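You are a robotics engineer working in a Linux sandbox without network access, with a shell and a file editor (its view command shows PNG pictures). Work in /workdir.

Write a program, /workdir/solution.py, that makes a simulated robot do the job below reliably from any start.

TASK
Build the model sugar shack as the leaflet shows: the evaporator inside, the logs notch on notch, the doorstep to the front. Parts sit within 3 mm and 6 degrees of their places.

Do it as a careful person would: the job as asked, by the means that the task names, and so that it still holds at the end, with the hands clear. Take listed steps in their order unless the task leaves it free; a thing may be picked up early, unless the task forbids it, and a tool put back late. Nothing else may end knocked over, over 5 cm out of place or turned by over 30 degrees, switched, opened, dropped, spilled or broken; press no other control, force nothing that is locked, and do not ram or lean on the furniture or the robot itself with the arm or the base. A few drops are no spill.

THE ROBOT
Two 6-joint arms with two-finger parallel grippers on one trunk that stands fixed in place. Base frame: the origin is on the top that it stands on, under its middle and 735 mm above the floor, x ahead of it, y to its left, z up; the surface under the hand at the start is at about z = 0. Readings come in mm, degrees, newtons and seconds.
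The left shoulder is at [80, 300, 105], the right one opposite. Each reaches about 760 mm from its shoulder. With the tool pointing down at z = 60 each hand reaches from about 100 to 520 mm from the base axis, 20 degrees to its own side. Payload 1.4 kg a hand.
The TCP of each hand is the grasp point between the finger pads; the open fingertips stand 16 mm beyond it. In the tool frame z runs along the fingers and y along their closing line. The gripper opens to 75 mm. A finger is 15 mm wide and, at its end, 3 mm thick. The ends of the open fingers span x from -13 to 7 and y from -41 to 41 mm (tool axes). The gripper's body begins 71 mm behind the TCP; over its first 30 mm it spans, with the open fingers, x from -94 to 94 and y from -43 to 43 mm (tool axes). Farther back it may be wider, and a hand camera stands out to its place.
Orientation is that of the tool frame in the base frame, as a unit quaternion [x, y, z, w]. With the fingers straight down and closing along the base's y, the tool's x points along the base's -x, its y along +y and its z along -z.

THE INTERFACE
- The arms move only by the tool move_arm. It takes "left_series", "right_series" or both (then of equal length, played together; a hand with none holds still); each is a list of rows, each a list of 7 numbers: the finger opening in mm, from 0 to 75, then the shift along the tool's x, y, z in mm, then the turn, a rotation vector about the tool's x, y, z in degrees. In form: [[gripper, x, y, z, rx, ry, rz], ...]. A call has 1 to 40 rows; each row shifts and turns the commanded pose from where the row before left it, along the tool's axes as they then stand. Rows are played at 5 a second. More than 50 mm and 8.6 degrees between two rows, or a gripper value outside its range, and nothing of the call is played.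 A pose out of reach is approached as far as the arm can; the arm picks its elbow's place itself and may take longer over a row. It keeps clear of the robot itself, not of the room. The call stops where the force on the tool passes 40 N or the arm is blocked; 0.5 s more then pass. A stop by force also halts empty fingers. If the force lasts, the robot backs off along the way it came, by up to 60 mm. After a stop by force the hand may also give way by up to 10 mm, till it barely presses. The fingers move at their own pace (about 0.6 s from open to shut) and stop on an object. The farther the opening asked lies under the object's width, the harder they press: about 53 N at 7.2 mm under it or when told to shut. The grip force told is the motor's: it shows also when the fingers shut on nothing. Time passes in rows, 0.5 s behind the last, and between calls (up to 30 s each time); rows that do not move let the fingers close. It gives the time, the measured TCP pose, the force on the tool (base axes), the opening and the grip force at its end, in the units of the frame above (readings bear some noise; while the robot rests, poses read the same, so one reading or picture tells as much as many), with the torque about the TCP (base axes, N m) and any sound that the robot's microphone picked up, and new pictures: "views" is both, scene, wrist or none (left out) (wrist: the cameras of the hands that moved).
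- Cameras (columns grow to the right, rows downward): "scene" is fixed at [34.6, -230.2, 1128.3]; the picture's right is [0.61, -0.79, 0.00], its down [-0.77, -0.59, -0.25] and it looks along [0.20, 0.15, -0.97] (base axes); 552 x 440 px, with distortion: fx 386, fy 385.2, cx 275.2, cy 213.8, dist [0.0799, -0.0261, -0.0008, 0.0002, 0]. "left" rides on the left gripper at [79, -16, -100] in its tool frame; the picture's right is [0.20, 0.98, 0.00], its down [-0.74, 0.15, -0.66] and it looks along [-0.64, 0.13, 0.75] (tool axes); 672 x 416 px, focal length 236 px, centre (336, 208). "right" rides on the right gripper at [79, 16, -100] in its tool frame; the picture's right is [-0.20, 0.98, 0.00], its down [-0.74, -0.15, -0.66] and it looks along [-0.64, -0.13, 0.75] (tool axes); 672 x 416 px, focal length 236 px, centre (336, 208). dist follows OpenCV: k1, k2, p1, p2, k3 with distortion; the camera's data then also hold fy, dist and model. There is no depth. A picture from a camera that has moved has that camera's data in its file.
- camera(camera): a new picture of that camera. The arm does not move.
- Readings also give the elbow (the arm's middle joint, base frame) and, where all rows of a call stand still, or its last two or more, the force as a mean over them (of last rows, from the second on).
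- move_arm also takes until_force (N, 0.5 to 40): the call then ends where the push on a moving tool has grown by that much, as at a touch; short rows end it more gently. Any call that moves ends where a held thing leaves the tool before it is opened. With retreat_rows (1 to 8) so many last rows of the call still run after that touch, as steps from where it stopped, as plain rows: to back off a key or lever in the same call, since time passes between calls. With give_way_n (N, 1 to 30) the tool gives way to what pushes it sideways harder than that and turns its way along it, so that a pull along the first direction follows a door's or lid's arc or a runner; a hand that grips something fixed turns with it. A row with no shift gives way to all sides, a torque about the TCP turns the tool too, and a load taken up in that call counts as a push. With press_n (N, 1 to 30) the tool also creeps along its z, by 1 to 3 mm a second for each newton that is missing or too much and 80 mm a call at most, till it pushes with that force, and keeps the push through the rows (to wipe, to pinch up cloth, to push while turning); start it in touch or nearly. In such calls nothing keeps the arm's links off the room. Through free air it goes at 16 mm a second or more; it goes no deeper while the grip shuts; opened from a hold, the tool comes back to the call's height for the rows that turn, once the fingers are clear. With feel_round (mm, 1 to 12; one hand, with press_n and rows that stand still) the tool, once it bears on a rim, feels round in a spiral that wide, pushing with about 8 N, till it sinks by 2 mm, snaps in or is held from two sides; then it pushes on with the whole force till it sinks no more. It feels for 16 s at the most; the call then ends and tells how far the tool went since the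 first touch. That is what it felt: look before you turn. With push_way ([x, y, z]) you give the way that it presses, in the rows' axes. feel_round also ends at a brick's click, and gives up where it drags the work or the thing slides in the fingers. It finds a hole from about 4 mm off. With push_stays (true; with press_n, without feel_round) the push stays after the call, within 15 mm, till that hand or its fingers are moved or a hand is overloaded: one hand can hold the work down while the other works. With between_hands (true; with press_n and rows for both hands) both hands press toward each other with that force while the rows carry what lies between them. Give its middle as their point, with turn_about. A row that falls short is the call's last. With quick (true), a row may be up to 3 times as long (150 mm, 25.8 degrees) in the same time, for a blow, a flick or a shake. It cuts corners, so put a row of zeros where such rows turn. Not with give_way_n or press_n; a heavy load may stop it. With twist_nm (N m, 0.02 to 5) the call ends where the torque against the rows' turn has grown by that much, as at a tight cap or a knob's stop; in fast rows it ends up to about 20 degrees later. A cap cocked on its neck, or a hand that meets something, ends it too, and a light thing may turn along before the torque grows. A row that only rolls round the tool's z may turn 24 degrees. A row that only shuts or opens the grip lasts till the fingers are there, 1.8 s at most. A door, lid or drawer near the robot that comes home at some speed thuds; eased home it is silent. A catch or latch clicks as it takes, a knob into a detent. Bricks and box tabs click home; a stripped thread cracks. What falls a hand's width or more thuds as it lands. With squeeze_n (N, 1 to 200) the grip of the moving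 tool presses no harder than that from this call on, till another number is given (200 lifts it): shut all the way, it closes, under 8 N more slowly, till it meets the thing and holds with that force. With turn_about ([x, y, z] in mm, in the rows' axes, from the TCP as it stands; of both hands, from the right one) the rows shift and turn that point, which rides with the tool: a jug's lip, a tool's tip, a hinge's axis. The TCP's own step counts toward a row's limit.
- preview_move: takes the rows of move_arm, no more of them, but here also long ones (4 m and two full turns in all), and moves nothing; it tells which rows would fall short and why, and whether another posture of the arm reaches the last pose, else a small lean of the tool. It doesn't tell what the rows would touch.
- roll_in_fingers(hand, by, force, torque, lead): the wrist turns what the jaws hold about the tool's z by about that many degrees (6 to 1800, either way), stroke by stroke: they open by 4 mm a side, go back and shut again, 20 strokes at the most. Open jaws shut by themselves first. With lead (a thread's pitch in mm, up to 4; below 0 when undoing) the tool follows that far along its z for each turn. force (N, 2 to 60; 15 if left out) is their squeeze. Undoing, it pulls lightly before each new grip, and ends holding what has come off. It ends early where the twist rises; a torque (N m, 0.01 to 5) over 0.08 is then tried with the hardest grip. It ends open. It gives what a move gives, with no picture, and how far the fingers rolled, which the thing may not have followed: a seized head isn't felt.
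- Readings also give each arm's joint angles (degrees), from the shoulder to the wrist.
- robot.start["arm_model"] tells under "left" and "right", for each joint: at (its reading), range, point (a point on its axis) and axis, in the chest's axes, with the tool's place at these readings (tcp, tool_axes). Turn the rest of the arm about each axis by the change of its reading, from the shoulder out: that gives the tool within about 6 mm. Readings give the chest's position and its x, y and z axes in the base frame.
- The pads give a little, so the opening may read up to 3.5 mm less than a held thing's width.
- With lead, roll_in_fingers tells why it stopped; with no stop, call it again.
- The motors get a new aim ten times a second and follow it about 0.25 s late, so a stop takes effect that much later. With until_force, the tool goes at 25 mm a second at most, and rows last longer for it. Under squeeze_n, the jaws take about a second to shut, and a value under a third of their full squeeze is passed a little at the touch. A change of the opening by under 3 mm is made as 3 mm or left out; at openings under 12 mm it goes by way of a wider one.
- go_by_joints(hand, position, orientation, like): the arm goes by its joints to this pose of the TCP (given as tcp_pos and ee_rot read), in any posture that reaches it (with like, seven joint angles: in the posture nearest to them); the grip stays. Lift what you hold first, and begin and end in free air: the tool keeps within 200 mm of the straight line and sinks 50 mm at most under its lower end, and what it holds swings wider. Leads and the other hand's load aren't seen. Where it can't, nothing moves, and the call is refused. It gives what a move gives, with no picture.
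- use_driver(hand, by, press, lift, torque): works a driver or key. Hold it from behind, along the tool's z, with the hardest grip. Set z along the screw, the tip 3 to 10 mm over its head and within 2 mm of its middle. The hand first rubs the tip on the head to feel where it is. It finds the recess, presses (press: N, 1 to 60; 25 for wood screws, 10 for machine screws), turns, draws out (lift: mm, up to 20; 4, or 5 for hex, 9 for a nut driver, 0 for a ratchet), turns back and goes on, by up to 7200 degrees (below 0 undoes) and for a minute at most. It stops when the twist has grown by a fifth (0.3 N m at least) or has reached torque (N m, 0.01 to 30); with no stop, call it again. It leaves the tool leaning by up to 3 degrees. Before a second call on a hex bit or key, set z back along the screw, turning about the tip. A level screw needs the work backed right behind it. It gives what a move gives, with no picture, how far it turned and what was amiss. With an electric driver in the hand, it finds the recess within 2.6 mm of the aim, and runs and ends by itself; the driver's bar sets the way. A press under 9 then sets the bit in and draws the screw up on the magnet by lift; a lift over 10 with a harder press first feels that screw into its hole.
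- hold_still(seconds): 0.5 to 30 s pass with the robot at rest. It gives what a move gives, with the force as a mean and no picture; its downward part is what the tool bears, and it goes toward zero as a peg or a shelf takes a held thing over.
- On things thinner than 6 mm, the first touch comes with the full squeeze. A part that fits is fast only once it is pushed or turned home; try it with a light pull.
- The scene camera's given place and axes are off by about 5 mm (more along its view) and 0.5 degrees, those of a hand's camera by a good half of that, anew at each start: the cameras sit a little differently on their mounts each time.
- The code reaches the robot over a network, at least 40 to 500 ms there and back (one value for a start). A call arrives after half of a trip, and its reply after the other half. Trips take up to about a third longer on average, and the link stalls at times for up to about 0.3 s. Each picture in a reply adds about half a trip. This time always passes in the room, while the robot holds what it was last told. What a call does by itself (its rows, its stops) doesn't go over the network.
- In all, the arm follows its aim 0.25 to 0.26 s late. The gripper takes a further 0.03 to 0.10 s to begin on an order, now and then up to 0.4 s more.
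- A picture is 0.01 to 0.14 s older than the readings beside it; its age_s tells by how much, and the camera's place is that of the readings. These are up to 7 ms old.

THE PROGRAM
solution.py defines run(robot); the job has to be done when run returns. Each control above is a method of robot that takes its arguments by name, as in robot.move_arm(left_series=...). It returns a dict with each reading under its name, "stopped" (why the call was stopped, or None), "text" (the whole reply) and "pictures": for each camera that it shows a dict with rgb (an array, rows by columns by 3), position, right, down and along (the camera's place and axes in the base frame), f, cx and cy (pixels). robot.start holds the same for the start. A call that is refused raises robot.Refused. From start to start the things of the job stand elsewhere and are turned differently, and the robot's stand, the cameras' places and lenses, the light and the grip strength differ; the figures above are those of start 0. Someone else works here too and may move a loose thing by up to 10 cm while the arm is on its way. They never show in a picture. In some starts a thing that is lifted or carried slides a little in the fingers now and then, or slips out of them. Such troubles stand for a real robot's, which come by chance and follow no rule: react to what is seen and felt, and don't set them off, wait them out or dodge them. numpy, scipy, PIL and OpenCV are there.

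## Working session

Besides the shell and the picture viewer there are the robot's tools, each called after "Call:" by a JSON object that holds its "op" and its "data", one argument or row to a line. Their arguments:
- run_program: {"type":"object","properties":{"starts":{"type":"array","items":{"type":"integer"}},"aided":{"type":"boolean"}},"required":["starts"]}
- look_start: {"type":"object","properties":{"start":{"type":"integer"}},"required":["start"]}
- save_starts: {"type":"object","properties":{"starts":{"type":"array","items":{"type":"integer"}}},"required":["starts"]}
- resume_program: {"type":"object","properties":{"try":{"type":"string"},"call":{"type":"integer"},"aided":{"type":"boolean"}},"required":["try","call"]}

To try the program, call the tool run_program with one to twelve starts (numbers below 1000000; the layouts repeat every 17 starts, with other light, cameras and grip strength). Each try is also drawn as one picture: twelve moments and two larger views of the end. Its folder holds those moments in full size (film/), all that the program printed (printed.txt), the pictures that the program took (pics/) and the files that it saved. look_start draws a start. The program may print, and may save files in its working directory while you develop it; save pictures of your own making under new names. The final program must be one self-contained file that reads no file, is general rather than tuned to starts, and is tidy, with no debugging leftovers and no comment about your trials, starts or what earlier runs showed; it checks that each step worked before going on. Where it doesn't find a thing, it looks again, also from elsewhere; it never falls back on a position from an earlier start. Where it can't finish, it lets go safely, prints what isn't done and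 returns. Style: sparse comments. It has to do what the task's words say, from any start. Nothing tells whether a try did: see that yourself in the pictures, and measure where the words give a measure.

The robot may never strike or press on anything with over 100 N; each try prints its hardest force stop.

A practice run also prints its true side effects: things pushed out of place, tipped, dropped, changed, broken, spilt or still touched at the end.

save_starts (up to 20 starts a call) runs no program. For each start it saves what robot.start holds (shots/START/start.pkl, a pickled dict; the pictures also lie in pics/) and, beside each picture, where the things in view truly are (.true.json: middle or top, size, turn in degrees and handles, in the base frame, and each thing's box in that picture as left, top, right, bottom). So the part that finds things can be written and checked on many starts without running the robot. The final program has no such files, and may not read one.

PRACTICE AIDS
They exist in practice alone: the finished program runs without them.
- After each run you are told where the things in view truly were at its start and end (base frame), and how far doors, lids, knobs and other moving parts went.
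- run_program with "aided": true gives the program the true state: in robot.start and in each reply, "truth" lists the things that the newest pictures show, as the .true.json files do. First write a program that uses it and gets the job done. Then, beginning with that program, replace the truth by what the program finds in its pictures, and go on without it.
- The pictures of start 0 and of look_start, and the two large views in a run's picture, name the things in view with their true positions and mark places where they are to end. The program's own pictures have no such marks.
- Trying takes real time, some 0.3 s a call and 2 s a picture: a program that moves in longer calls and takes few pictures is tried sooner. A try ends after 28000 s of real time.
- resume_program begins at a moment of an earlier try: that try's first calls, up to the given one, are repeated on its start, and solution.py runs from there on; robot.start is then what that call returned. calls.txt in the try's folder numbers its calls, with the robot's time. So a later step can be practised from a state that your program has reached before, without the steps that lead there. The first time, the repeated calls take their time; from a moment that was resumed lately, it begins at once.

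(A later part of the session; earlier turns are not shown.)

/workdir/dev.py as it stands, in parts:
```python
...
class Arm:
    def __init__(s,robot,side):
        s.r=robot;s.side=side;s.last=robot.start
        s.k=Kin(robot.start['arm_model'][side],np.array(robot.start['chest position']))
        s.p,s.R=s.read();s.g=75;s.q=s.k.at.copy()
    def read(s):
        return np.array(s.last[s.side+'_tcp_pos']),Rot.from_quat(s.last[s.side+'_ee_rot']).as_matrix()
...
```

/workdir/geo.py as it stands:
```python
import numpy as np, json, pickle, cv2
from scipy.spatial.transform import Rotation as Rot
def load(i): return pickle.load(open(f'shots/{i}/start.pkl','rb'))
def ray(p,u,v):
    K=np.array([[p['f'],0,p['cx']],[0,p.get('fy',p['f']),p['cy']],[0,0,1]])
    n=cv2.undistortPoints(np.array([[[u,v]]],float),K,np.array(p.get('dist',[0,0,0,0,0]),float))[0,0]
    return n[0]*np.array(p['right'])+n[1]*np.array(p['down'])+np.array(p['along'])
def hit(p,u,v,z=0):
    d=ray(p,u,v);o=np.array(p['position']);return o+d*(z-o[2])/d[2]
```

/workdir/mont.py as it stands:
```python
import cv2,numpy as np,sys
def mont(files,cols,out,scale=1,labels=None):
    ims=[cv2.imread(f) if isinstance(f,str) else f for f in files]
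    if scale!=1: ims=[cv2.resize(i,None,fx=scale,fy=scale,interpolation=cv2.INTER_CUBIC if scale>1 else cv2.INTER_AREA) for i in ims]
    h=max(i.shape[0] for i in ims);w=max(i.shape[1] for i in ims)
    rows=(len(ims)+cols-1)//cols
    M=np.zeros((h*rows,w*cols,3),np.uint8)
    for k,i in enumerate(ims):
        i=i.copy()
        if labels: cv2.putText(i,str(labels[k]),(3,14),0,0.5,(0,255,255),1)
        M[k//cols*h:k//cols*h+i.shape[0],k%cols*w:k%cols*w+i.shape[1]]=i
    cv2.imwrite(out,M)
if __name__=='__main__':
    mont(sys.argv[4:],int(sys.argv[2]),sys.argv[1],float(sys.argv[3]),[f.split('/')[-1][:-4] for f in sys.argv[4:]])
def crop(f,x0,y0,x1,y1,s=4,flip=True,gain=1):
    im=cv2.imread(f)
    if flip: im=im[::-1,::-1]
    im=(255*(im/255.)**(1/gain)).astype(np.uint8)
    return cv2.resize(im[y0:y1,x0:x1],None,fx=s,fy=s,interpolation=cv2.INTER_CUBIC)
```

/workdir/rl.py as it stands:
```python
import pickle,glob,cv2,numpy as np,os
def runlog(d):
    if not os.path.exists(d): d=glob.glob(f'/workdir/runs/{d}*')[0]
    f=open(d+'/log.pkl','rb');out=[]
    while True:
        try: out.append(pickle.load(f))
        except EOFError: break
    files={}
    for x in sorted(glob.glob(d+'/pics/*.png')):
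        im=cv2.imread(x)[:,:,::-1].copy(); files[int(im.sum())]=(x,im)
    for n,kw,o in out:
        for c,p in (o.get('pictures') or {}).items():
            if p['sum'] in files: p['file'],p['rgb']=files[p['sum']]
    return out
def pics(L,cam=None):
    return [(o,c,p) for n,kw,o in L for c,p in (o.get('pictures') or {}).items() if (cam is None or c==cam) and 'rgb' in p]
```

View /workdir/view/a.png

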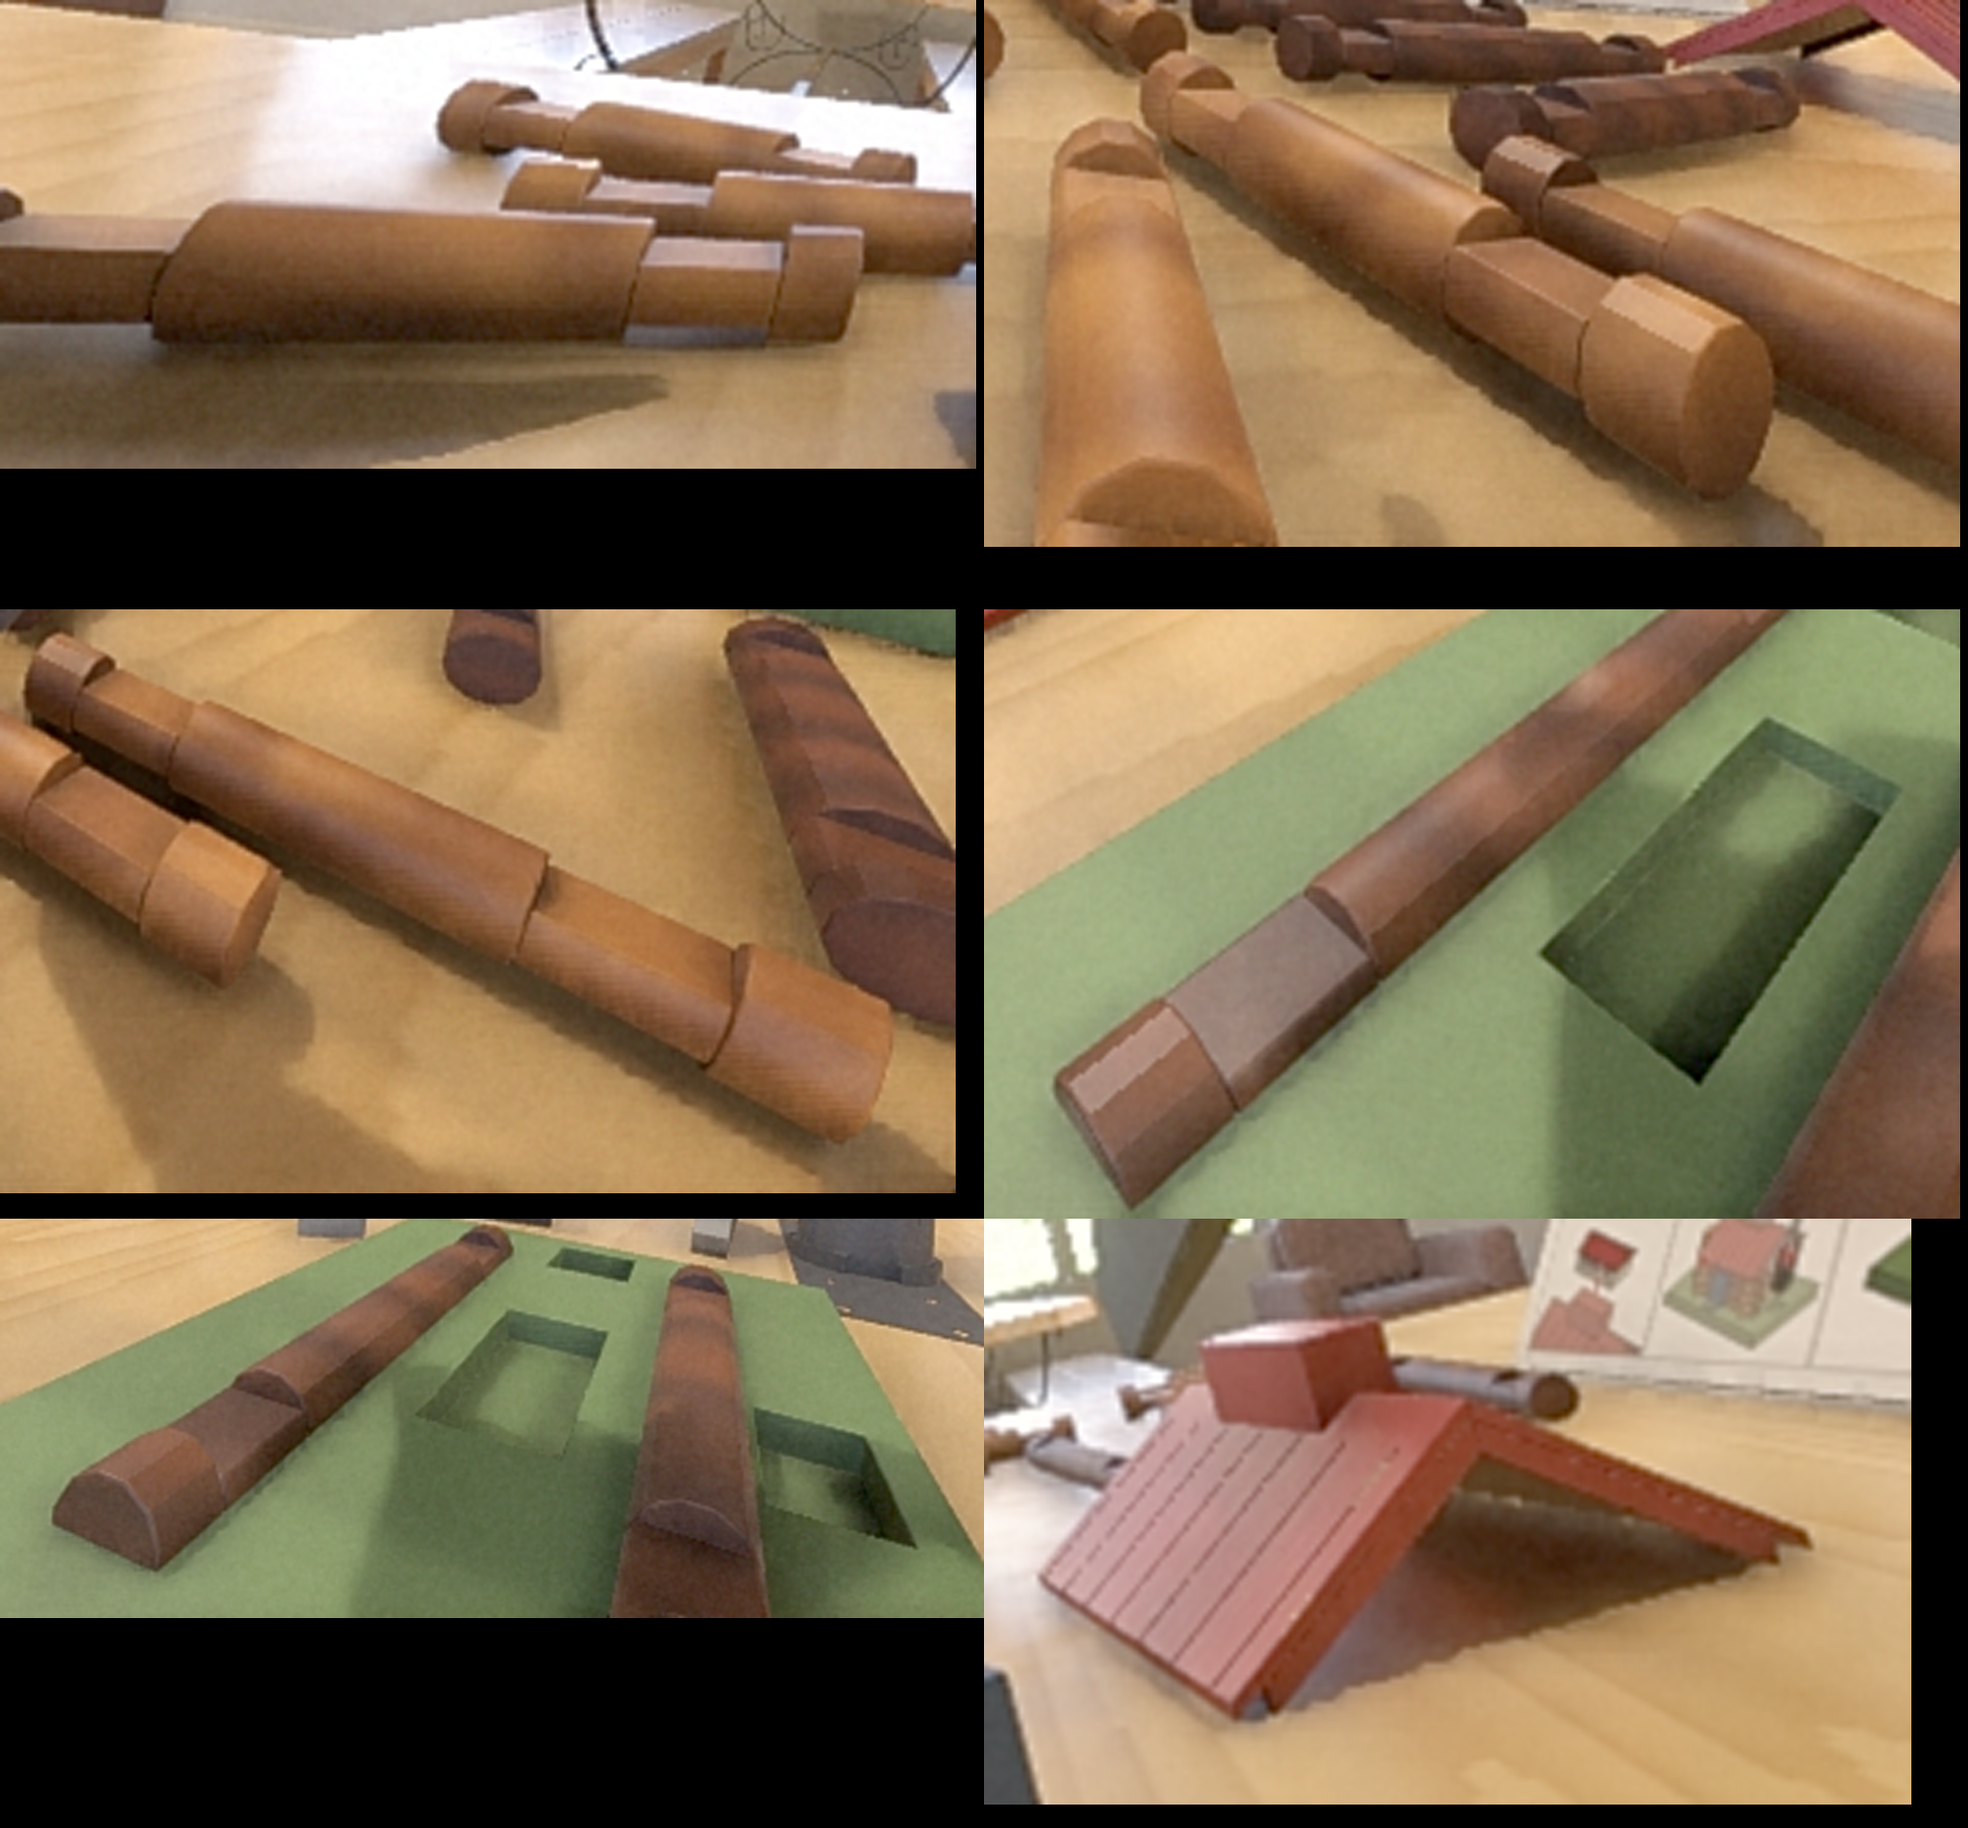

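```bash
cd /workdir; python3 -c "
from geo import *
from mont import *
ims=[]
for i in range(17):
    s=load(i);row=[]
    for c in ('left','right','scene'):
        im=s['pictures'][c]['rgb'].astype(float)
        l=np.log(im+6);a=l[...,0]-l[...,1];b=l[...,1]-l[...,2]
        m=(a>.1)&(a<.42)&(b>.35)&(im[...,1]>60)
        f=(slice(365,410),slice(230,450))
        row.append('%s tab %.2f %.2f L%3d sd %.3f %.3f'%(c[0],np.median(a[m]),np.median(b[m]),np.median(im[...,1][m]),a[m].std(),b[m].std())+(' fing %5.2f %5.2f L%d'%(np.median(a[f]),np.median(b[f]),np.median(im[...,1][f])) if c!='scene' else ''))
    print(i,' | '.join(row))
mont([load(i)['pictures'][c]['rgb'][:,:,::-1] for i in (1,2,4,7,9,13,14,16) for c in ('left','right')],4,'view/a.png',.75)
"
```

```text
0 l tab 0.24 0.53 L118 sd 0.040 0.050 fing  0.07  0.11 L43 | r tab 0.28 0.55 L103 sd 0.036 0.064 fing  0.14  0.18 L34 | s tab 0.28 0.55 L103 sd 0.030 0.063
1 l tab 0.19 0.48 L128 sd 0.064 0.072 fing  0.00  0.05 L33 | r tab 0.25 0.55 L123 sd 0.061 0.112 fing  0.07  0.14 L29 | s tab 0.27 0.48 L115 sd 0.044 0.076
2 l tab 0.24 0.46 L121 sd 0.042 0.051 fing  0.07  0.05 L26 | r tab 0.31 0.51 L111 sd 0.026 0.049 fing  0.13  0.09 L25 | s tab 0.21 0.44 L102 sd 0.031 0.076
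3 l tab 0.27 0.54 L127 sd 0.031 0.055 fing  0.11  0.15 L26 | r tab 0.27 0.53 L120 sd 0.049 0.121 fing  0.08  0.10 L37 | s tab 0.29 0.52 L107 sd 0.021 0.054
4 l tab 0.26 0.50 L113 sd 0.037 0.060 fing  0.09  0.10 L33 | r tab 0.25 0.50 L126 sd 0.044 0.103 fing  0.08  0.11 L26 | s tab 0.27 0.50 L 95 sd 0.022 0.047
5 l tab 0.27 0.48 L155 sd 0.030 0.049 fing  0.09  0.05 L36 | r tab 0.28 0.54 L143 sd 0.029 0.086 fing  0.10  0.11 L30 | s tab 0.28 0.49 L161 sd 0.035 0.078
6 l tab 0.31 0.54 L110 sd 0.028 0.056 fing  0.16  0.14 L26 | r tab 0.24 0.50 L116 sd 0.052 0.103 fing  0.07  0.10 L28 | s tab 0.29 0.54 L 95 sd 0.021 0.053
7 l tab 0.25 0.51 L108 sd 0.033 0.047 fing  0.06  0.10 L30 | r tab 0.26 0.50 L 99 sd 0.052 0.112 fing  0.08  0.11 L23 | s tab 0.21 0.48 L101 sd 0.056 0.116
8 l tab 0.33 0.60 L103 sd 0.035 0.064 fing  0.12  0.16 L35 | r tab 0.25 0.56 L 99 sd 0.048 0.089 fing  0.02  0.11 L28 | s tab 0.28 0.56 L 96 sd 0.025 0.064
9 l tab 0.23 0.46 L141 sd 0.041 0.045 fing  0.03  0.00 L35 | r tab 0.28 0.48 L115 sd 0.027 0.072 fing  0.08  0.04 L25 | s tab 0.31 0.51 L107 sd 0.029 0.067
10 l tab 0.30 0.57 L128 sd 0.030 0.063 fing  0.14  0.17 L29 | r tab 0.25 0.54 L144 sd 0.062 0.132 fing  0.09  0.14 L28 | s tab 0.25 0.54 L117 sd 0.028 0.058
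11 l tab 0.20 0.47 L110 sd 0.054 0.054 fing  0.02  0.05 L31 | r tab 0.28 0.50 L110 sd 0.025 0.046 fing  0.13  0.12 L25 | s tab 0.26 0.49 L100 sd 0.021 0.044
12 l tab 0.24 0.48 L100 sd 0.045 0.052 fing  0.03  0.04 L33 | r tab 0.24 0.51 L110 sd 0.060 0.103 fing  0.07  0.12 L38 | s tab 0.25 0.49 L 97 sd 0.024 0.046
13 l tab 0.31 0.53 L108 sd 0.027 0.051 fing  0.11  0.09 L36 | r tab 0.29 0.51 L122 sd 0.027 0.051 fing  0.11  0.11 L39 | s tab 0.22 0.49 L105 sd 0.023 0.042
14 l tab 0.21 0.50 L116 sd 0.053 0.064 fing  0.03  0.11 L35 | r tab 0.31 0.56 L120 sd 0.030 0.070 fing  0.15  0.18 L24 | s tab 0.27 0.54 L112 sd 0.035 0.074
15 l tab 0.27 0.54 L101 sd 0.033 0.056 fing  0.10  0.13 L26 | r tab 0.30 0.55 L114 sd 0.027 0.099 fing  0.12  0.14 L34 | s tab 0.26 0.53 L 82 sd 0.027 0.080
16 l tab 0.25 0.55 L117 sd 0.033 0.055 fing  0.13  0.19 L22 | r tab 0.25 0.53 L127 sd 0.036 0.062 fing  0.09  0.12 L25 | s tab 0.24 0.50 L111 sd 0.027 0.054
```

View /workdir/view/a.png

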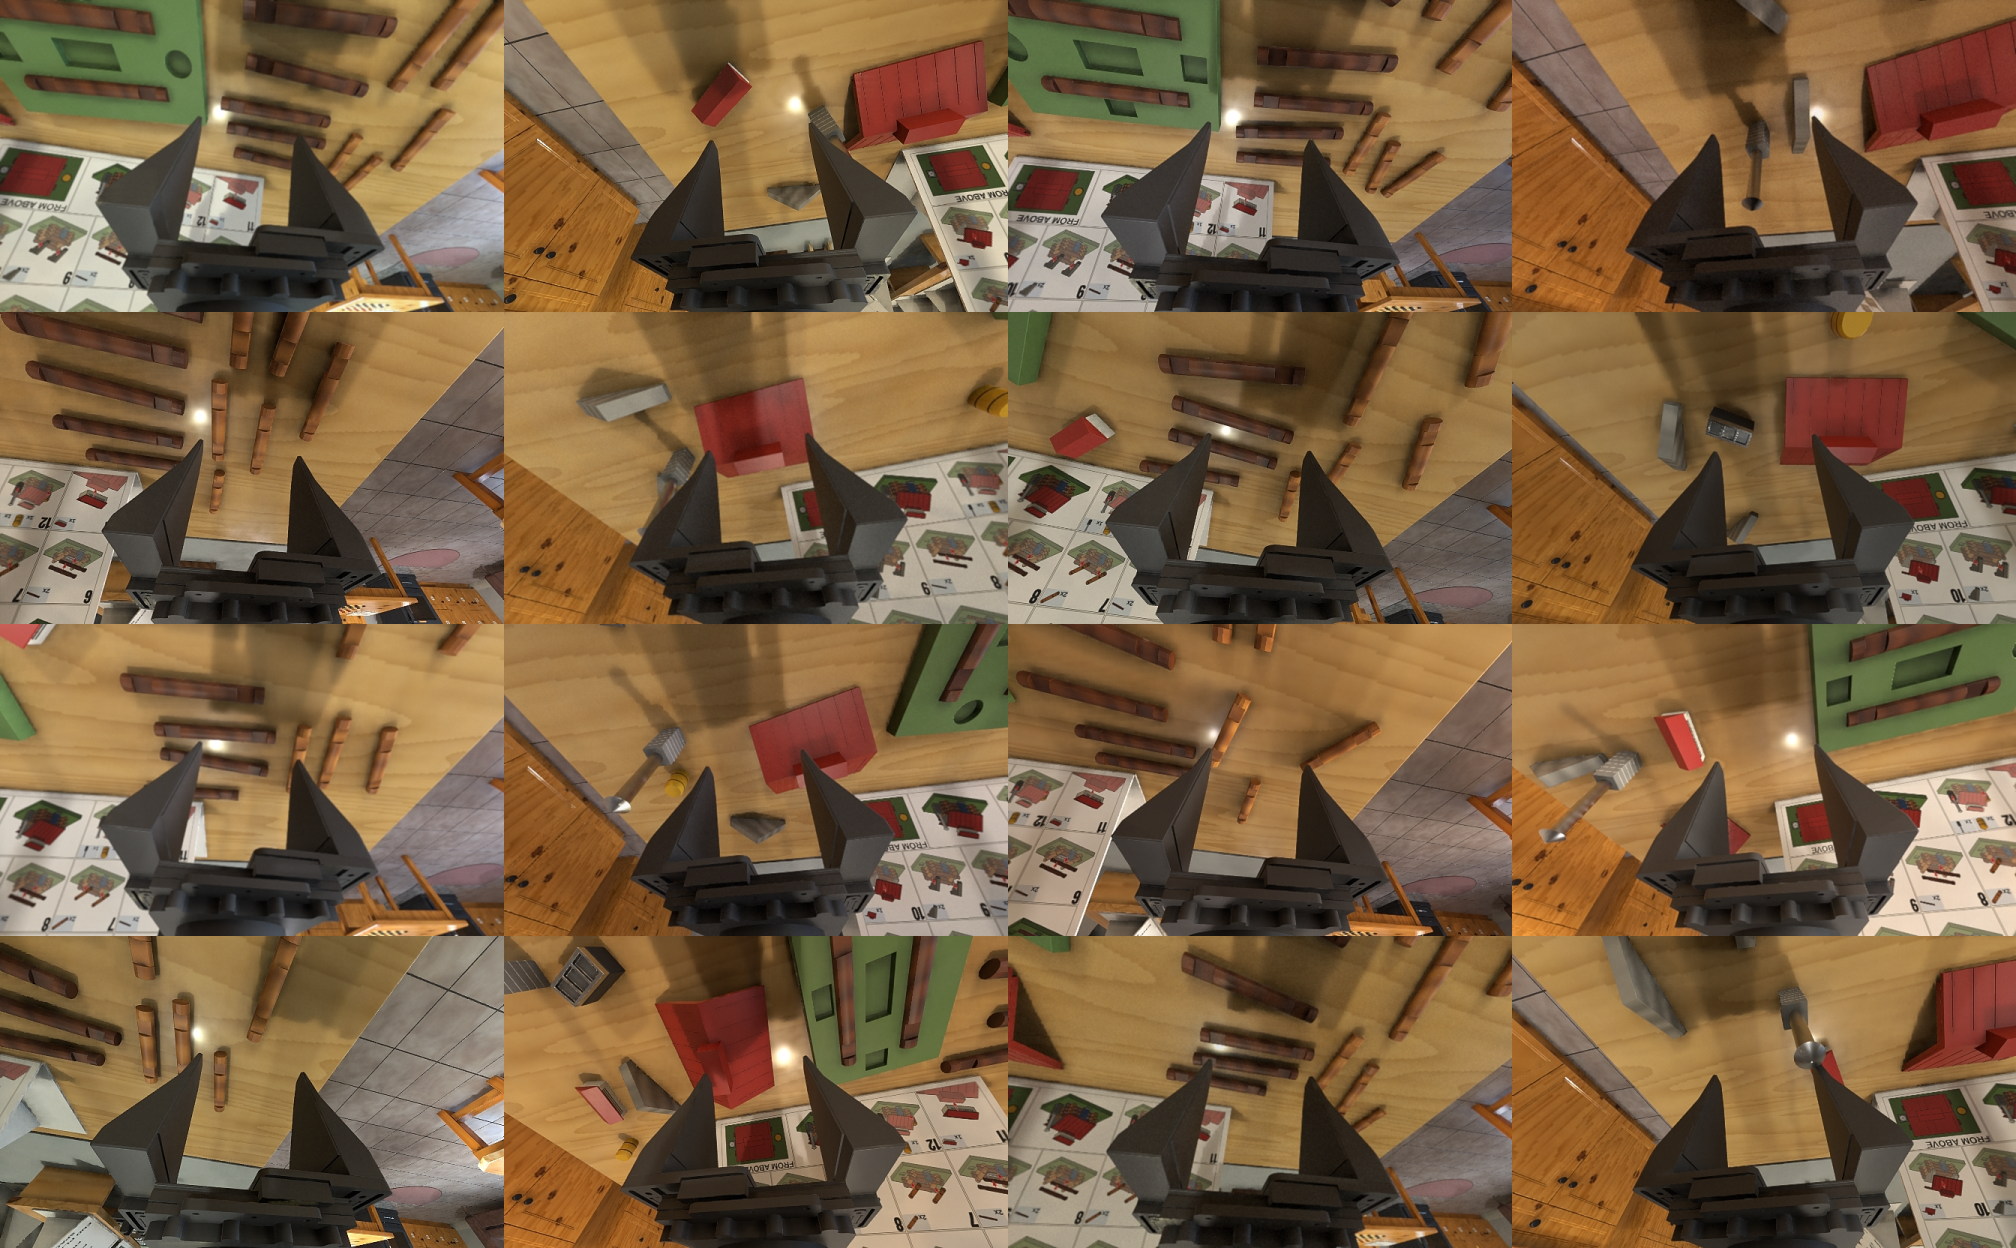

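```bash
mkdir -p /workdir/src; cd /workdir; cat > src/a_geom.py <<'E'
import itertools

import cv2
import numpy as np
from scipy.spatial import ConvexHull
from scipy.spatial.transform import Rotation

# ---------------------------------------------------------------- poses (4 x 4, mm, degrees)

X, Y, Z = np.eye(3)


def pose(place=(0, 0, 0), axes=np.eye(3)):
    T = np.eye(4)
    T[:3, :3], T[:3, 3] = axes, place
    return T


def turn(axis, degrees):
    return pose(axes=Rotation.from_rotvec(np.asarray(axis, float) * degrees, degrees=True).as_matrix())


def inv(T):
    return pose(-T[:3, :3].T @ T[:3, 3], T[:3, :3].T)


def carry(T, points):
    return np.asarray(points, float) @ T[:3, :3].T + T[:3, 3]


def twist_pose(v):
    return pose(v[:3], Rotation.from_rotvec(v[3:]).as_matrix())


def pose_twist(T):
    return np.r_[T[:3, 3], Rotation.from_matrix(T[:3, :3]).as_rotvec()]


def adjoint(T):
    A = np.zeros((6, 6))
    A[:3, :3] = A[3:, 3:] = T[:3, :3]
    A[:3, 3:] = np.cross(T[:3, 3], T[:3, :3].T).T
    return A


def gap(A, B):
    """Distance and angle between two poses."""
    v = pose_twist(inv(A) @ B)
    return np.linalg.norm(v[:3]), np.degrees(np.linalg.norm(v[3:]))


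def blend(A, B, share):
    return A @ twist_pose(pose_twist(inv(A) @ B) * share)


def heading(T):
    return np.degrees(np.arctan2(T[1, 0], T[0, 0]))


def spread(mm, degrees):
    """Covariance of a pose from its standard deviations."""
    return np.diag(np.r_[np.broadcast_to(mm, 3), np.radians(np.broadcast_to(degrees, 3))] ** 2)


# ---------------------------------------------------------------- shapes

def box(x, y, z):
    spans = [s if isinstance(s, tuple) else (-s, s) for s in (x, y, z)]
    return np.array(list(itertools.product(*spans)), float)


def prism(outline, x):
    return np.array([(end, y, z) for end in (x if isinstance(x, tuple) else (-x, x)) for y, z in outline], float)


def ring(radius, z, sides=16, centre=(0, 0)):
    a = (np.arange(sides) + .5) * 2 * np.pi / sides
    return np.c_[centre[0] + radius * np.cos(a), centre[1] + radius * np.sin(a), np.full(sides, z)]


def rim(x, y, z):
    return np.array([(x[0], y[0], z), (x[1], y[0], z), (x[1], y[1], z), (x[0], y[1], z)], float)


class Shape:
    """A union of convex solids (corner points, material), with outlines drawn on upward faces."""

    def __init__(self, solids, outlines=()):
        self.solids = [np.asarray(points, float) for points, _ in solids]
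        self.corners = np.vstack(self.solids + list(outlines))
        planes, self.first, self.face_material, self.faces, edges, sides = [], [], [], [], [], []
        offset = 0
        for points, (_, material) in zip(self.solids, solids):
            equations = ConvexHull(points).equations
            equations = equations[np.unique(equations.round(4) + 0., axis=0, return_index=True)[1]]
            on = np.abs(points @ equations[:, :3].T + equations[:, 3]) < 1e-3
            for a, b in itertools.combinations(range(len(equations)), 2):
                shared = np.flatnonzero(on[:, a] & on[:, b])
                if len(shared) == 2:
                    edges.append(shared + offset)
                    sides.append((equations[a, :3], equations[b, :3]))
            self.first.append(len(planes))
            planes += list(equations)
            self.face_material += [MATERIALS.index(material)] * len(equations)
            offset += len(points)
        solid_edges = len(edges)
        for outline in outlines:
            edges += [(offset + i, offset + (i + 1) % len(outline)) for i in range(len(outline))]
            sides += [(Z, Z)] * len(outline)
            offset += len(outline)
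        self.planes, self.edges, self.sides = np.array(planes), np.array(edges), np.array(sides)
        self.face_material = np.array(self.face_material)
        self.drawn = np.arange(len(edges)) >= solid_edges
        self.sharp = self.drawn | ((self.sides[:, 0] * self.sides[:, 1]).sum(1) < .72)
        self.low, self.high = self.corners.min(0), self.corners.max(0)

    def cast(self, origin, rays):
        """Depth and face of each ray's first hit (inf for a miss)."""
        slope = rays @ self.planes[:, :3].T
        slope[slope == 0] = 1e-12
        t = -(self.planes[:, :3] @ origin + self.planes[:, 3]) / slope
        entering = np.where(slope < 0, t, -np.inf)
        enter = np.maximum.reduceat(entering, self.first, axis=1)
        leave = np.minimum.reduceat(np.where(slope > 0, t, np.inf), self.first, axis=1)
        depth = np.where((enter < leave) & (enter > 0), enter, np.inf).min(1)
        return depth, (entering == depth[:, None]).argmax(1)

    def distance(self, points):
        """How far points are outside the shape (a lower bound; below zero inside)."""
        heights = points @ self.planes[:, :3].T + self.planes[:, 3]
        return np.maximum.reduceat(heights, self.first, axis=1).min(1)
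E
cat > src/c_vision.py <<'E'
# ---------------------------------------------------------------- pictures

class View:
    """A picture with its optics. Poses handed to it are in the camera's frame."""

    def __init__(self, picture):
        self.rgb = np.asarray(picture['rgb'], np.float32)
        self.height, self.width = self.rgb.shape[:2]
        self.focal = np.array([picture['f'], picture.get('fy', picture['f'])], float)
        self.centre = np.array([picture['cx'], picture['cy']], float) - PIXEL_SHIFT
        axes = np.array([picture['right'], picture['down'], picture['along']], float).T
        self.camera = pose(picture['position'], Rotation.from_matrix(axes).as_matrix())
        if picture.get('dist') is not None:
            K = np.array([[self.focal[0], 0, self.centre[0]], [0, self.focal[1], self.centre[1]], [0, 0, 1]])
            self.rgb = cv2.undistort(self.rgb, K, np.array(picture['dist'], float))
        self.belief = material_beliefs(self.rgb)

    def project(self, points):
        return points[..., :2] / np.maximum(points[..., 2:], 1) * self.focal + self.centre

    def rays(self, pixels):
        return np.c_[(pixels - self.centre) / self.focal, np.ones(len(pixels))]

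    def inside(self, pixels, margin=0):
        return ((pixels >= margin) & (pixels <= np.array([self.width, self.height]) - 1 - margin)).all(-1)

    def cast(self, bodies, pixels):
        """Depth, body, material and normal seen at the pixels."""
        rays = self.rays(pixels)
        depth, body = np.full(len(rays), np.inf), np.full(len(rays), -1)
        material, normal = np.full(len(rays), -1), np.zeros((len(rays), 3))
        for i, (shape, T) in enumerate(bodies):
            corners = carry(T, shape.corners)
            if corners[:, 2].max() < 5:
                continue
            outline = self.project(corners)
            near = np.flatnonzero(((pixels >= outline.min(0)) & (pixels <= outline.max(0))).all(1))
            if len(near):
                t, face = shape.cast(inv(T)[:3, 3], rays[near] @ T[:3, :3])
                closer = t < depth[near]
                near, face = near[closer], face[closer]
                depth[near], body[near] = t[closer], i
                material[near], normal[near] = shape.face_material[face], shape.planes[face, :3] @ T[:3, :3].T
        return depth, body, material, normal

    def edge_points(self, bodies, hiders, spacing):
        """Points on the bodies' visible edges, with their outward normals and the materials on both sides."""
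        found = []
        for i, (shape, T) in enumerate(bodies):
            ends = carry(T, shape.corners)[shape.edges]
            facing = (shape.sides @ T[:3, :3].T * ends[:, :1]).sum(2) < 0
            use = (facing[:, 0] != facing[:, 1]) | (facing[:, 0] & shape.sharp)
            use = np.flatnonzero(use & (ends[:, :, 2].min(1) > 10))
            run = np.diff(self.project(ends[use]), axis=1)[:, 0]
            length = np.linalg.norm(run, axis=1) + 1e-9
            count = np.where(length > 1.5, np.clip(np.round(length / spacing), 1, 150), 0).astype(int)
            k = np.repeat(np.arange(len(use)), count)
            share = (np.arange(len(k)) - (np.cumsum(count) - count)[k] + .5) / count[k]
            a, b = ends[use[k], 0], ends[use[k], 1]
            share = share * a[:, 2] / (share * a[:, 2] + (1 - share) * b[:, 2])
            found.append(np.c_[a + (b - a) * share[:, None], (run / length[:, None])[k, ::-1] * (1, -1),
                               np.minimum(length / np.maximum(count, 1) / spacing, 1)[k], shape.drawn[use[k]],
                               np.full(len(k), i), use[k], share])
        found = np.vstack(found)
        found = found[self.inside(self.project(found[:, :3]), 3)]
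        points, normals, drawn = found[:, :3], found[:, 3:5], found[:, 6] > 0
        pixels = self.project(points)
        seen = self.cast(list(bodies) + list(hiders), np.vstack([pixels - .4 * normals, pixels + .4 * normals]))
        depth, body, material, normal = (np.stack(np.split(a, 2)) for a in seen)
        miss = np.abs(depth - points[:, 2])
        own = (body == found[:, 7]) & (miss < 1 + .02 * points[:, 2])
        flip = own[1] & (~own[0] | (miss[1] < miss[0]))
        normals = np.where(flip[:, None], -normals, normals)
        inner, outer = np.where(flip, material[::-1], material)
        beyond = np.where(flip, depth[0], depth[1]) - points[:, 2]
        differs = (inner != outer) | ((normal[0] * normal[1]).sum(1) < .72) | (beyond > 2 + .02 * points[:, 2])
        keep = own.any(0) & (differs | drawn) & (beyond > -1 - .02 * points[:, 2])
        return dict(points=points[keep], pixels=pixels[keep], normals=normals[keep], weight=found[keep, 5],
                    inner=inner[keep], outer=outer[keep], origin=found[keep, 7:])

    def edge_scores(self, edges, reach):
        """How much each place along the edge points' normals looks like that edge, in half-pixel steps."""
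        steps = np.arange(-reach - 4, reach + 4.1, .5)
        grid = edges['pixels'][:, None] + edges['normals'][:, None] * steps[:, None]
        along = edges['normals'][:, None, ::-1] * (1.2, -1.2)
        colour = sum(cv2.remap(self.rgb, np.float32(grid + k * along), None, cv2.INTER_LINEAR,
                               borderMode=cv2.BORDER_REPLICATE) for k in (-1, 0, 1)) / 3
        contrast = np.linalg.norm(colour[:, 10:-6] - colour[:, 6:-10], axis=2)
        strength = contrast / (contrast + 6 + .12 * colour[:, 8:-8].mean(2))
        u = np.clip(np.rint(grid[..., 0]), 0, self.width - 1).astype(int)
        v = np.clip(np.rint(grid[..., 1]), 0, self.height - 1).astype(int)
        total = np.cumsum(self.belief[v, u, edges['inner'][:, None]], axis=1)
        drop = ((total[:, 7:-9] - total[:, 1:-15]) - (total[:, 14:-2] - total[:, 8:-8])) / 6
        distinct = ~ALIKE[edges['inner'], edges['outer']]
        agreement = np.where(distinct[:, None], np.clip(.15 + drop, .02, 1), .45)
        return strength * agreement * self.inside(grid[:, 8:-8], 1), contrast

    def fit(self, bodies, frame, prior, hiders=(), spacing=5, search=True, seed=0):
        """Move bodies, given relative to a frame, as one onto their edges in the picture.

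        The prior is the covariance of the frame's error along its own axes."""
        rng = np.random.default_rng(seed)
        start, stiffness = frame, np.linalg.inv(prior)
        fit = None
        for width in (None,) * (2 * search) + (2.5, 1.6, 1.1, .8):
            edges = self.edge_points([(shape, frame @ T) for shape, T in bodies], hiders, spacing)
            if len(edges['points']) < 8:
                return None
            p, n, weight = edges['points'], edges['normals'] * self.focal, edges['weight']
            pull = np.c_[n, -(n * p[:, :2]).sum(1) / p[:, 2]] / p[:, 2:] @ frame[:3, :3]
            J = np.c_[pull, np.cross(carry(inv(frame), p), pull)]
            moved = pose_twist(inv(start) @ frame)
            if width is None:
                wander = np.sqrt(((J @ prior) * J).sum(1))
                reach = int(np.clip(2.5 * np.percentile(wander, 80), 4, 45 if frame is start else 8))
                scores, _ = self.edge_scores(edges, reach)
                frame = frame @ twist_pose(best_shift(scores * weight[:, None], J, moved, stiffness, reach, rng))
                continue
            reach = int(2.5 * width + 1.5)
            scores, contrast = self.edge_scores(edges, reach)
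            steps = np.arange(-reach, reach + .1, .5)
            peak = (contrast[:, 1:-1] >= contrast[:, :-2]) & (contrast[:, 1:-1] >= contrast[:, 2:])
            k = 1 + (scores[:, 1:-1] * peak * np.exp(-.5 * (steps[1:-1] / (1.5 * width)) ** 2)).argmax(1)
            rows = np.arange(len(k))
            a, b, c = (contrast[rows, k + i] for i in (-1, 0, 1))
            offset = steps[k] + np.clip(.25 * (c - a) / np.maximum(2 * b - a - c, 1e-6), -.25, .25)
            quality = scores[rows, k] * peak[rows, k - 1]
            shift = np.zeros(6)
            for _ in range(4):
                close = np.clip(1 - ((offset - J @ shift) / (2.5 * width)) ** 2, 0, 1) ** 2
                w = weight * quality * close / EDGE_NOISE ** 2
                information = (J.T * w) @ J
                shift = np.linalg.solve(information + stiffness, (J.T * w) @ offset - stiffness @ moved)
            frame = frame @ twist_pose(shift)
            matched = (np.abs(offset - J @ shift) < 1.2) & (quality > .08)
            fit = dict(frame=frame, information=information, edges=edges, offset=offset, w=w, matched=matched,
                       count=weight.sum(), match=weight @ matched / weight.sum(),
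                       score=weight @ (quality * close) / weight.sum())
        return fit


def best_shift(scores, J, moved, stiffness, reach, rng):
    """Search the pose shift under which most edge points land on edges, narrowing a cloud of guesses."""
    mean = np.zeros(6)
    cloud = np.linalg.inv(stiffness + (J.T @ J) / len(J) / reach ** 2 * 2)
    pick = np.arange(0, len(J), 1 + len(J) // 160)
    scores, J = np.float32(scores[pick]), J[pick]
    for _ in range(7):
        blur = max(1, round(1.2 * np.sqrt(((J @ cloud) * J).sum(1).mean())))
        smooth = cv2.blur(cv2.dilate(scores, np.ones((1, blur))), (blur | 1, 1))
        smooth[:, [0, -1]] = smooth.mean(1, keepdims=True)
        guesses = mean + rng.standard_normal((700, 6)) @ np.linalg.cholesky(cloud).T
        k = np.clip(np.rint(2 * (guesses @ J.T + reach)), 0, scores.shape[1] - 1).astype(int)
        total = guesses + moved
        merit = smooth[np.arange(len(J)), k].mean(1) - .003 * ((total @ stiffness) * total).sum(1)
        best = guesses[np.argsort(-merit)[:35]]
        mean, cloud = best.mean(0), np.cov(best.T) + .12 * cloud
    return mean
E
cat > col0.py <<'E'
MATERIALS=['table','short','long','green','red','blue','yellow','grey','dark','white','steel']
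COL=np.array([[.27,.52,.045,.10],[.52,.58,.09,.16],[.52,.22,.13,.10],[-.28,.42,.1,.13],[1.0,.1,.25,.1],[-.35,-.45,.2,.2],[.30,1.25,.08,.25],[.09,.18,.05,.08],[.08,.11,.07,.08],[.1,.15,.04,.07],[.1,.15,.1,.2]])
LUM=np.array([[4.6,.5],[4.2,.5],[3.8,.5],[4.4,.5],[3.7,.5],[3.9,.5],[4.6,.4],[4.4,.35],[3.5,.35],[5,.3],[4.5,1]])
ALIKE=np.eye(12,dtype=bool)
for i in (7,8,9,10):
    for j in (7,8,9,10): ALIKE[i,j]=True
ALIKE[10,:]=True
PIXEL_SHIFT=.5;EDGE_NOISE=1.
def material_beliefs(rgb):
    l=np.log(cv2.GaussianBlur(rgb,(0,0),.7)+6);a=l[...,0]-l[...,1];b=l[...,1]-l[...,2]
    p=np.stack([np.exp(-.5*(((a-c[0])/c[2])**2+((b-c[1])/c[3])**2+((l[...,1]-m[0])/m[1])**2))/c[2]/c[3]/m[1] for c,m in zip(COL,LUM)],-1)
    return np.float32(p/(p.sum(-1,keepdims=True)+.3))
E
cat > cal.py <<'E'
exec(open('/workdir/src/a_geom.py').read());exec(open('/workdir/col0.py').read());exec(open('/workdir/src/c_vision.py').read())
from rl import *
from mont import *
def logsolids(half,nc,nw,mat,floor=4.5,sill=False,nh=7.8):
    sec=ring(9/np.cos(np.pi/12),0,12)[:,:2]
    neck=[(s*y,t*z) for s in(-1,1) for t in (-1,1) for y,z in ((9,2.4),(nh,floor))]
    if sill:
        sec=[p for p in sec if p[1]>0]+[(9,0),(-9,0)];sec=[p for p in sec]
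        neck=[p for p in neck if p[1]>0]+[(9,0),(-9,0)]
    S=[(prism(sec,nc-nw),mat)]
    for s in (-1,1): S+=[(prism(sec,(s*(nc+nw),s*half)),mat),(prism(neck,(s*(nc-nw),s*(nc+nw))),mat)]
    return S
def base_geo(P):
    S=[(box(112,74,(0,P['h'])),'green')]
    for s in (-1,1): S+=[(p+[P['sx'],s*P['sy']+P['oy'],P['h']],m) for p,m in logsolids(P['sl'],P['nc'],P['nw'],'long',P['nf'],True)]
    h=P['h']
    O=[rim((P['ex0'],P['ex1']),(P['ey0'],P['ey1']),h),rim((P['dx0'],P['dx1']),(P['dy0'],P['dy1']),h),rim((P['cx0'],P['cx1']),(P['cy0'],P['cy1']),h),ring(P['br'],h,16,(P['bx'],P['by']))]
    return S,O
PB=dict(h=22,sx=0,sy=35,oy=0,sl=75,nc=55,nw=11,nf=4.5,ex0=-27,ex1=27,ey0=-14,ey1=14,dx0=-17,dx1=17,dy0=-65,dy1=-45,cx0=77,cx1=103,cy0=-13,cy1=13,br=14,bx=-90,by=0)
def truthpose(t): return pose([*t['centre'][:2],0 if 'log' not in t['name'] else 9])@turn(Z,t['yaw'])
def draw(v,fits,s=2,im=None,bodies=None,hid=()):
    if im is None: im=cv2.resize(v.rgb[:,:,::-1].astype(np.uint8),None,fx=s,fy=s,interpolation=cv2.INTER_CUBIC)
    def dot(p,c): cv2.circle(im,tuple(np.int32(((p+.5)*s-.5)*16)),int(8*s/2+2),c,-1,cv2.LINE_AA,4)
    for f in fits:
        if f is None: continue
        for p,m in zip(f['edges']['pixels'],f['matched']): dot(p,(255,255,0) if m else (255,0,255))
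    if bodies:
        for p in v.edge_points(bodies,hid,3)['pixels']: dot(p,(255,255,255))
    return im
E
cat > t1.py <<'E'
from cal import *
import time
L=runlog('004');T=truthpose(L[0][2]['truth'][0])
B=Shape(*base_geo(PB));ims=[]
for o,c,p in pics(L)[3::5]:
    t=time.time();v=View(p);t1=time.time()
    F=inv(v.camera)@T;A=adjoint(inv(F))
    f=v.fit([(B,np.eye(4))],F,A@spread(8,4)@A.T)
    print(c,round(t1-t,2),round(time.time()-t1,2),f['match'],f['score'],(pose_twist(inv(v.camera)@T@inv(f['frame']))*[1,1,1,57.3,57.3,57.3]).round(1))
    ims.append(draw(v,[f],1))
mont(ims,3,'view/a.png')
E
python3 t1.py
```

```text
left 0.13 0.06 0.827708757801747 0.26317246830914454 [ 3.7 -4.1 -4.6 -1.  -0.5 -0.3]
left 0.05 0.05 0.7824005243329533 0.30480670514934155 [-2.4  0.6 -4.   0.8  0.6 -1.1]
left 0.04 0.05 0.8006025185779306 0.28291825033131357 [ 0.4  1.4 -3.5  0.6 -0.  -1.3]
left 0.03 0.05 0.7706471093909638 0.29136862716736134 [-2.1 -2.9 -0.9 -0.6  0.1 -1.4]
left 0.04 0.05 0.8194783681474361 0.30560175486740315 [ 4.1  4.2 -3.1  1.6 -1.2 -2. ]
right 0.03 0.05 0.7742973708210749 0.33006690543693123 [ 3.7  0.6 -1.3 -1.5 -1.3  0.8]
right 0.03 0.04 0.7522497996178389 0.3476694465912458 [ 0.   3.7 -0.2 -0.9 -1.5  0.5]
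right 0.03 0.05 0.8171014377642326 0.3710660886915789 [ 4.1  4.8 -2.2  0.1 -0.1  0.4]
right 0.03 0.05 0.7560737743365405 0.34185456213017895 [ 6.5  3.1  1.4 -0.9 -2.6 -0.7]
```

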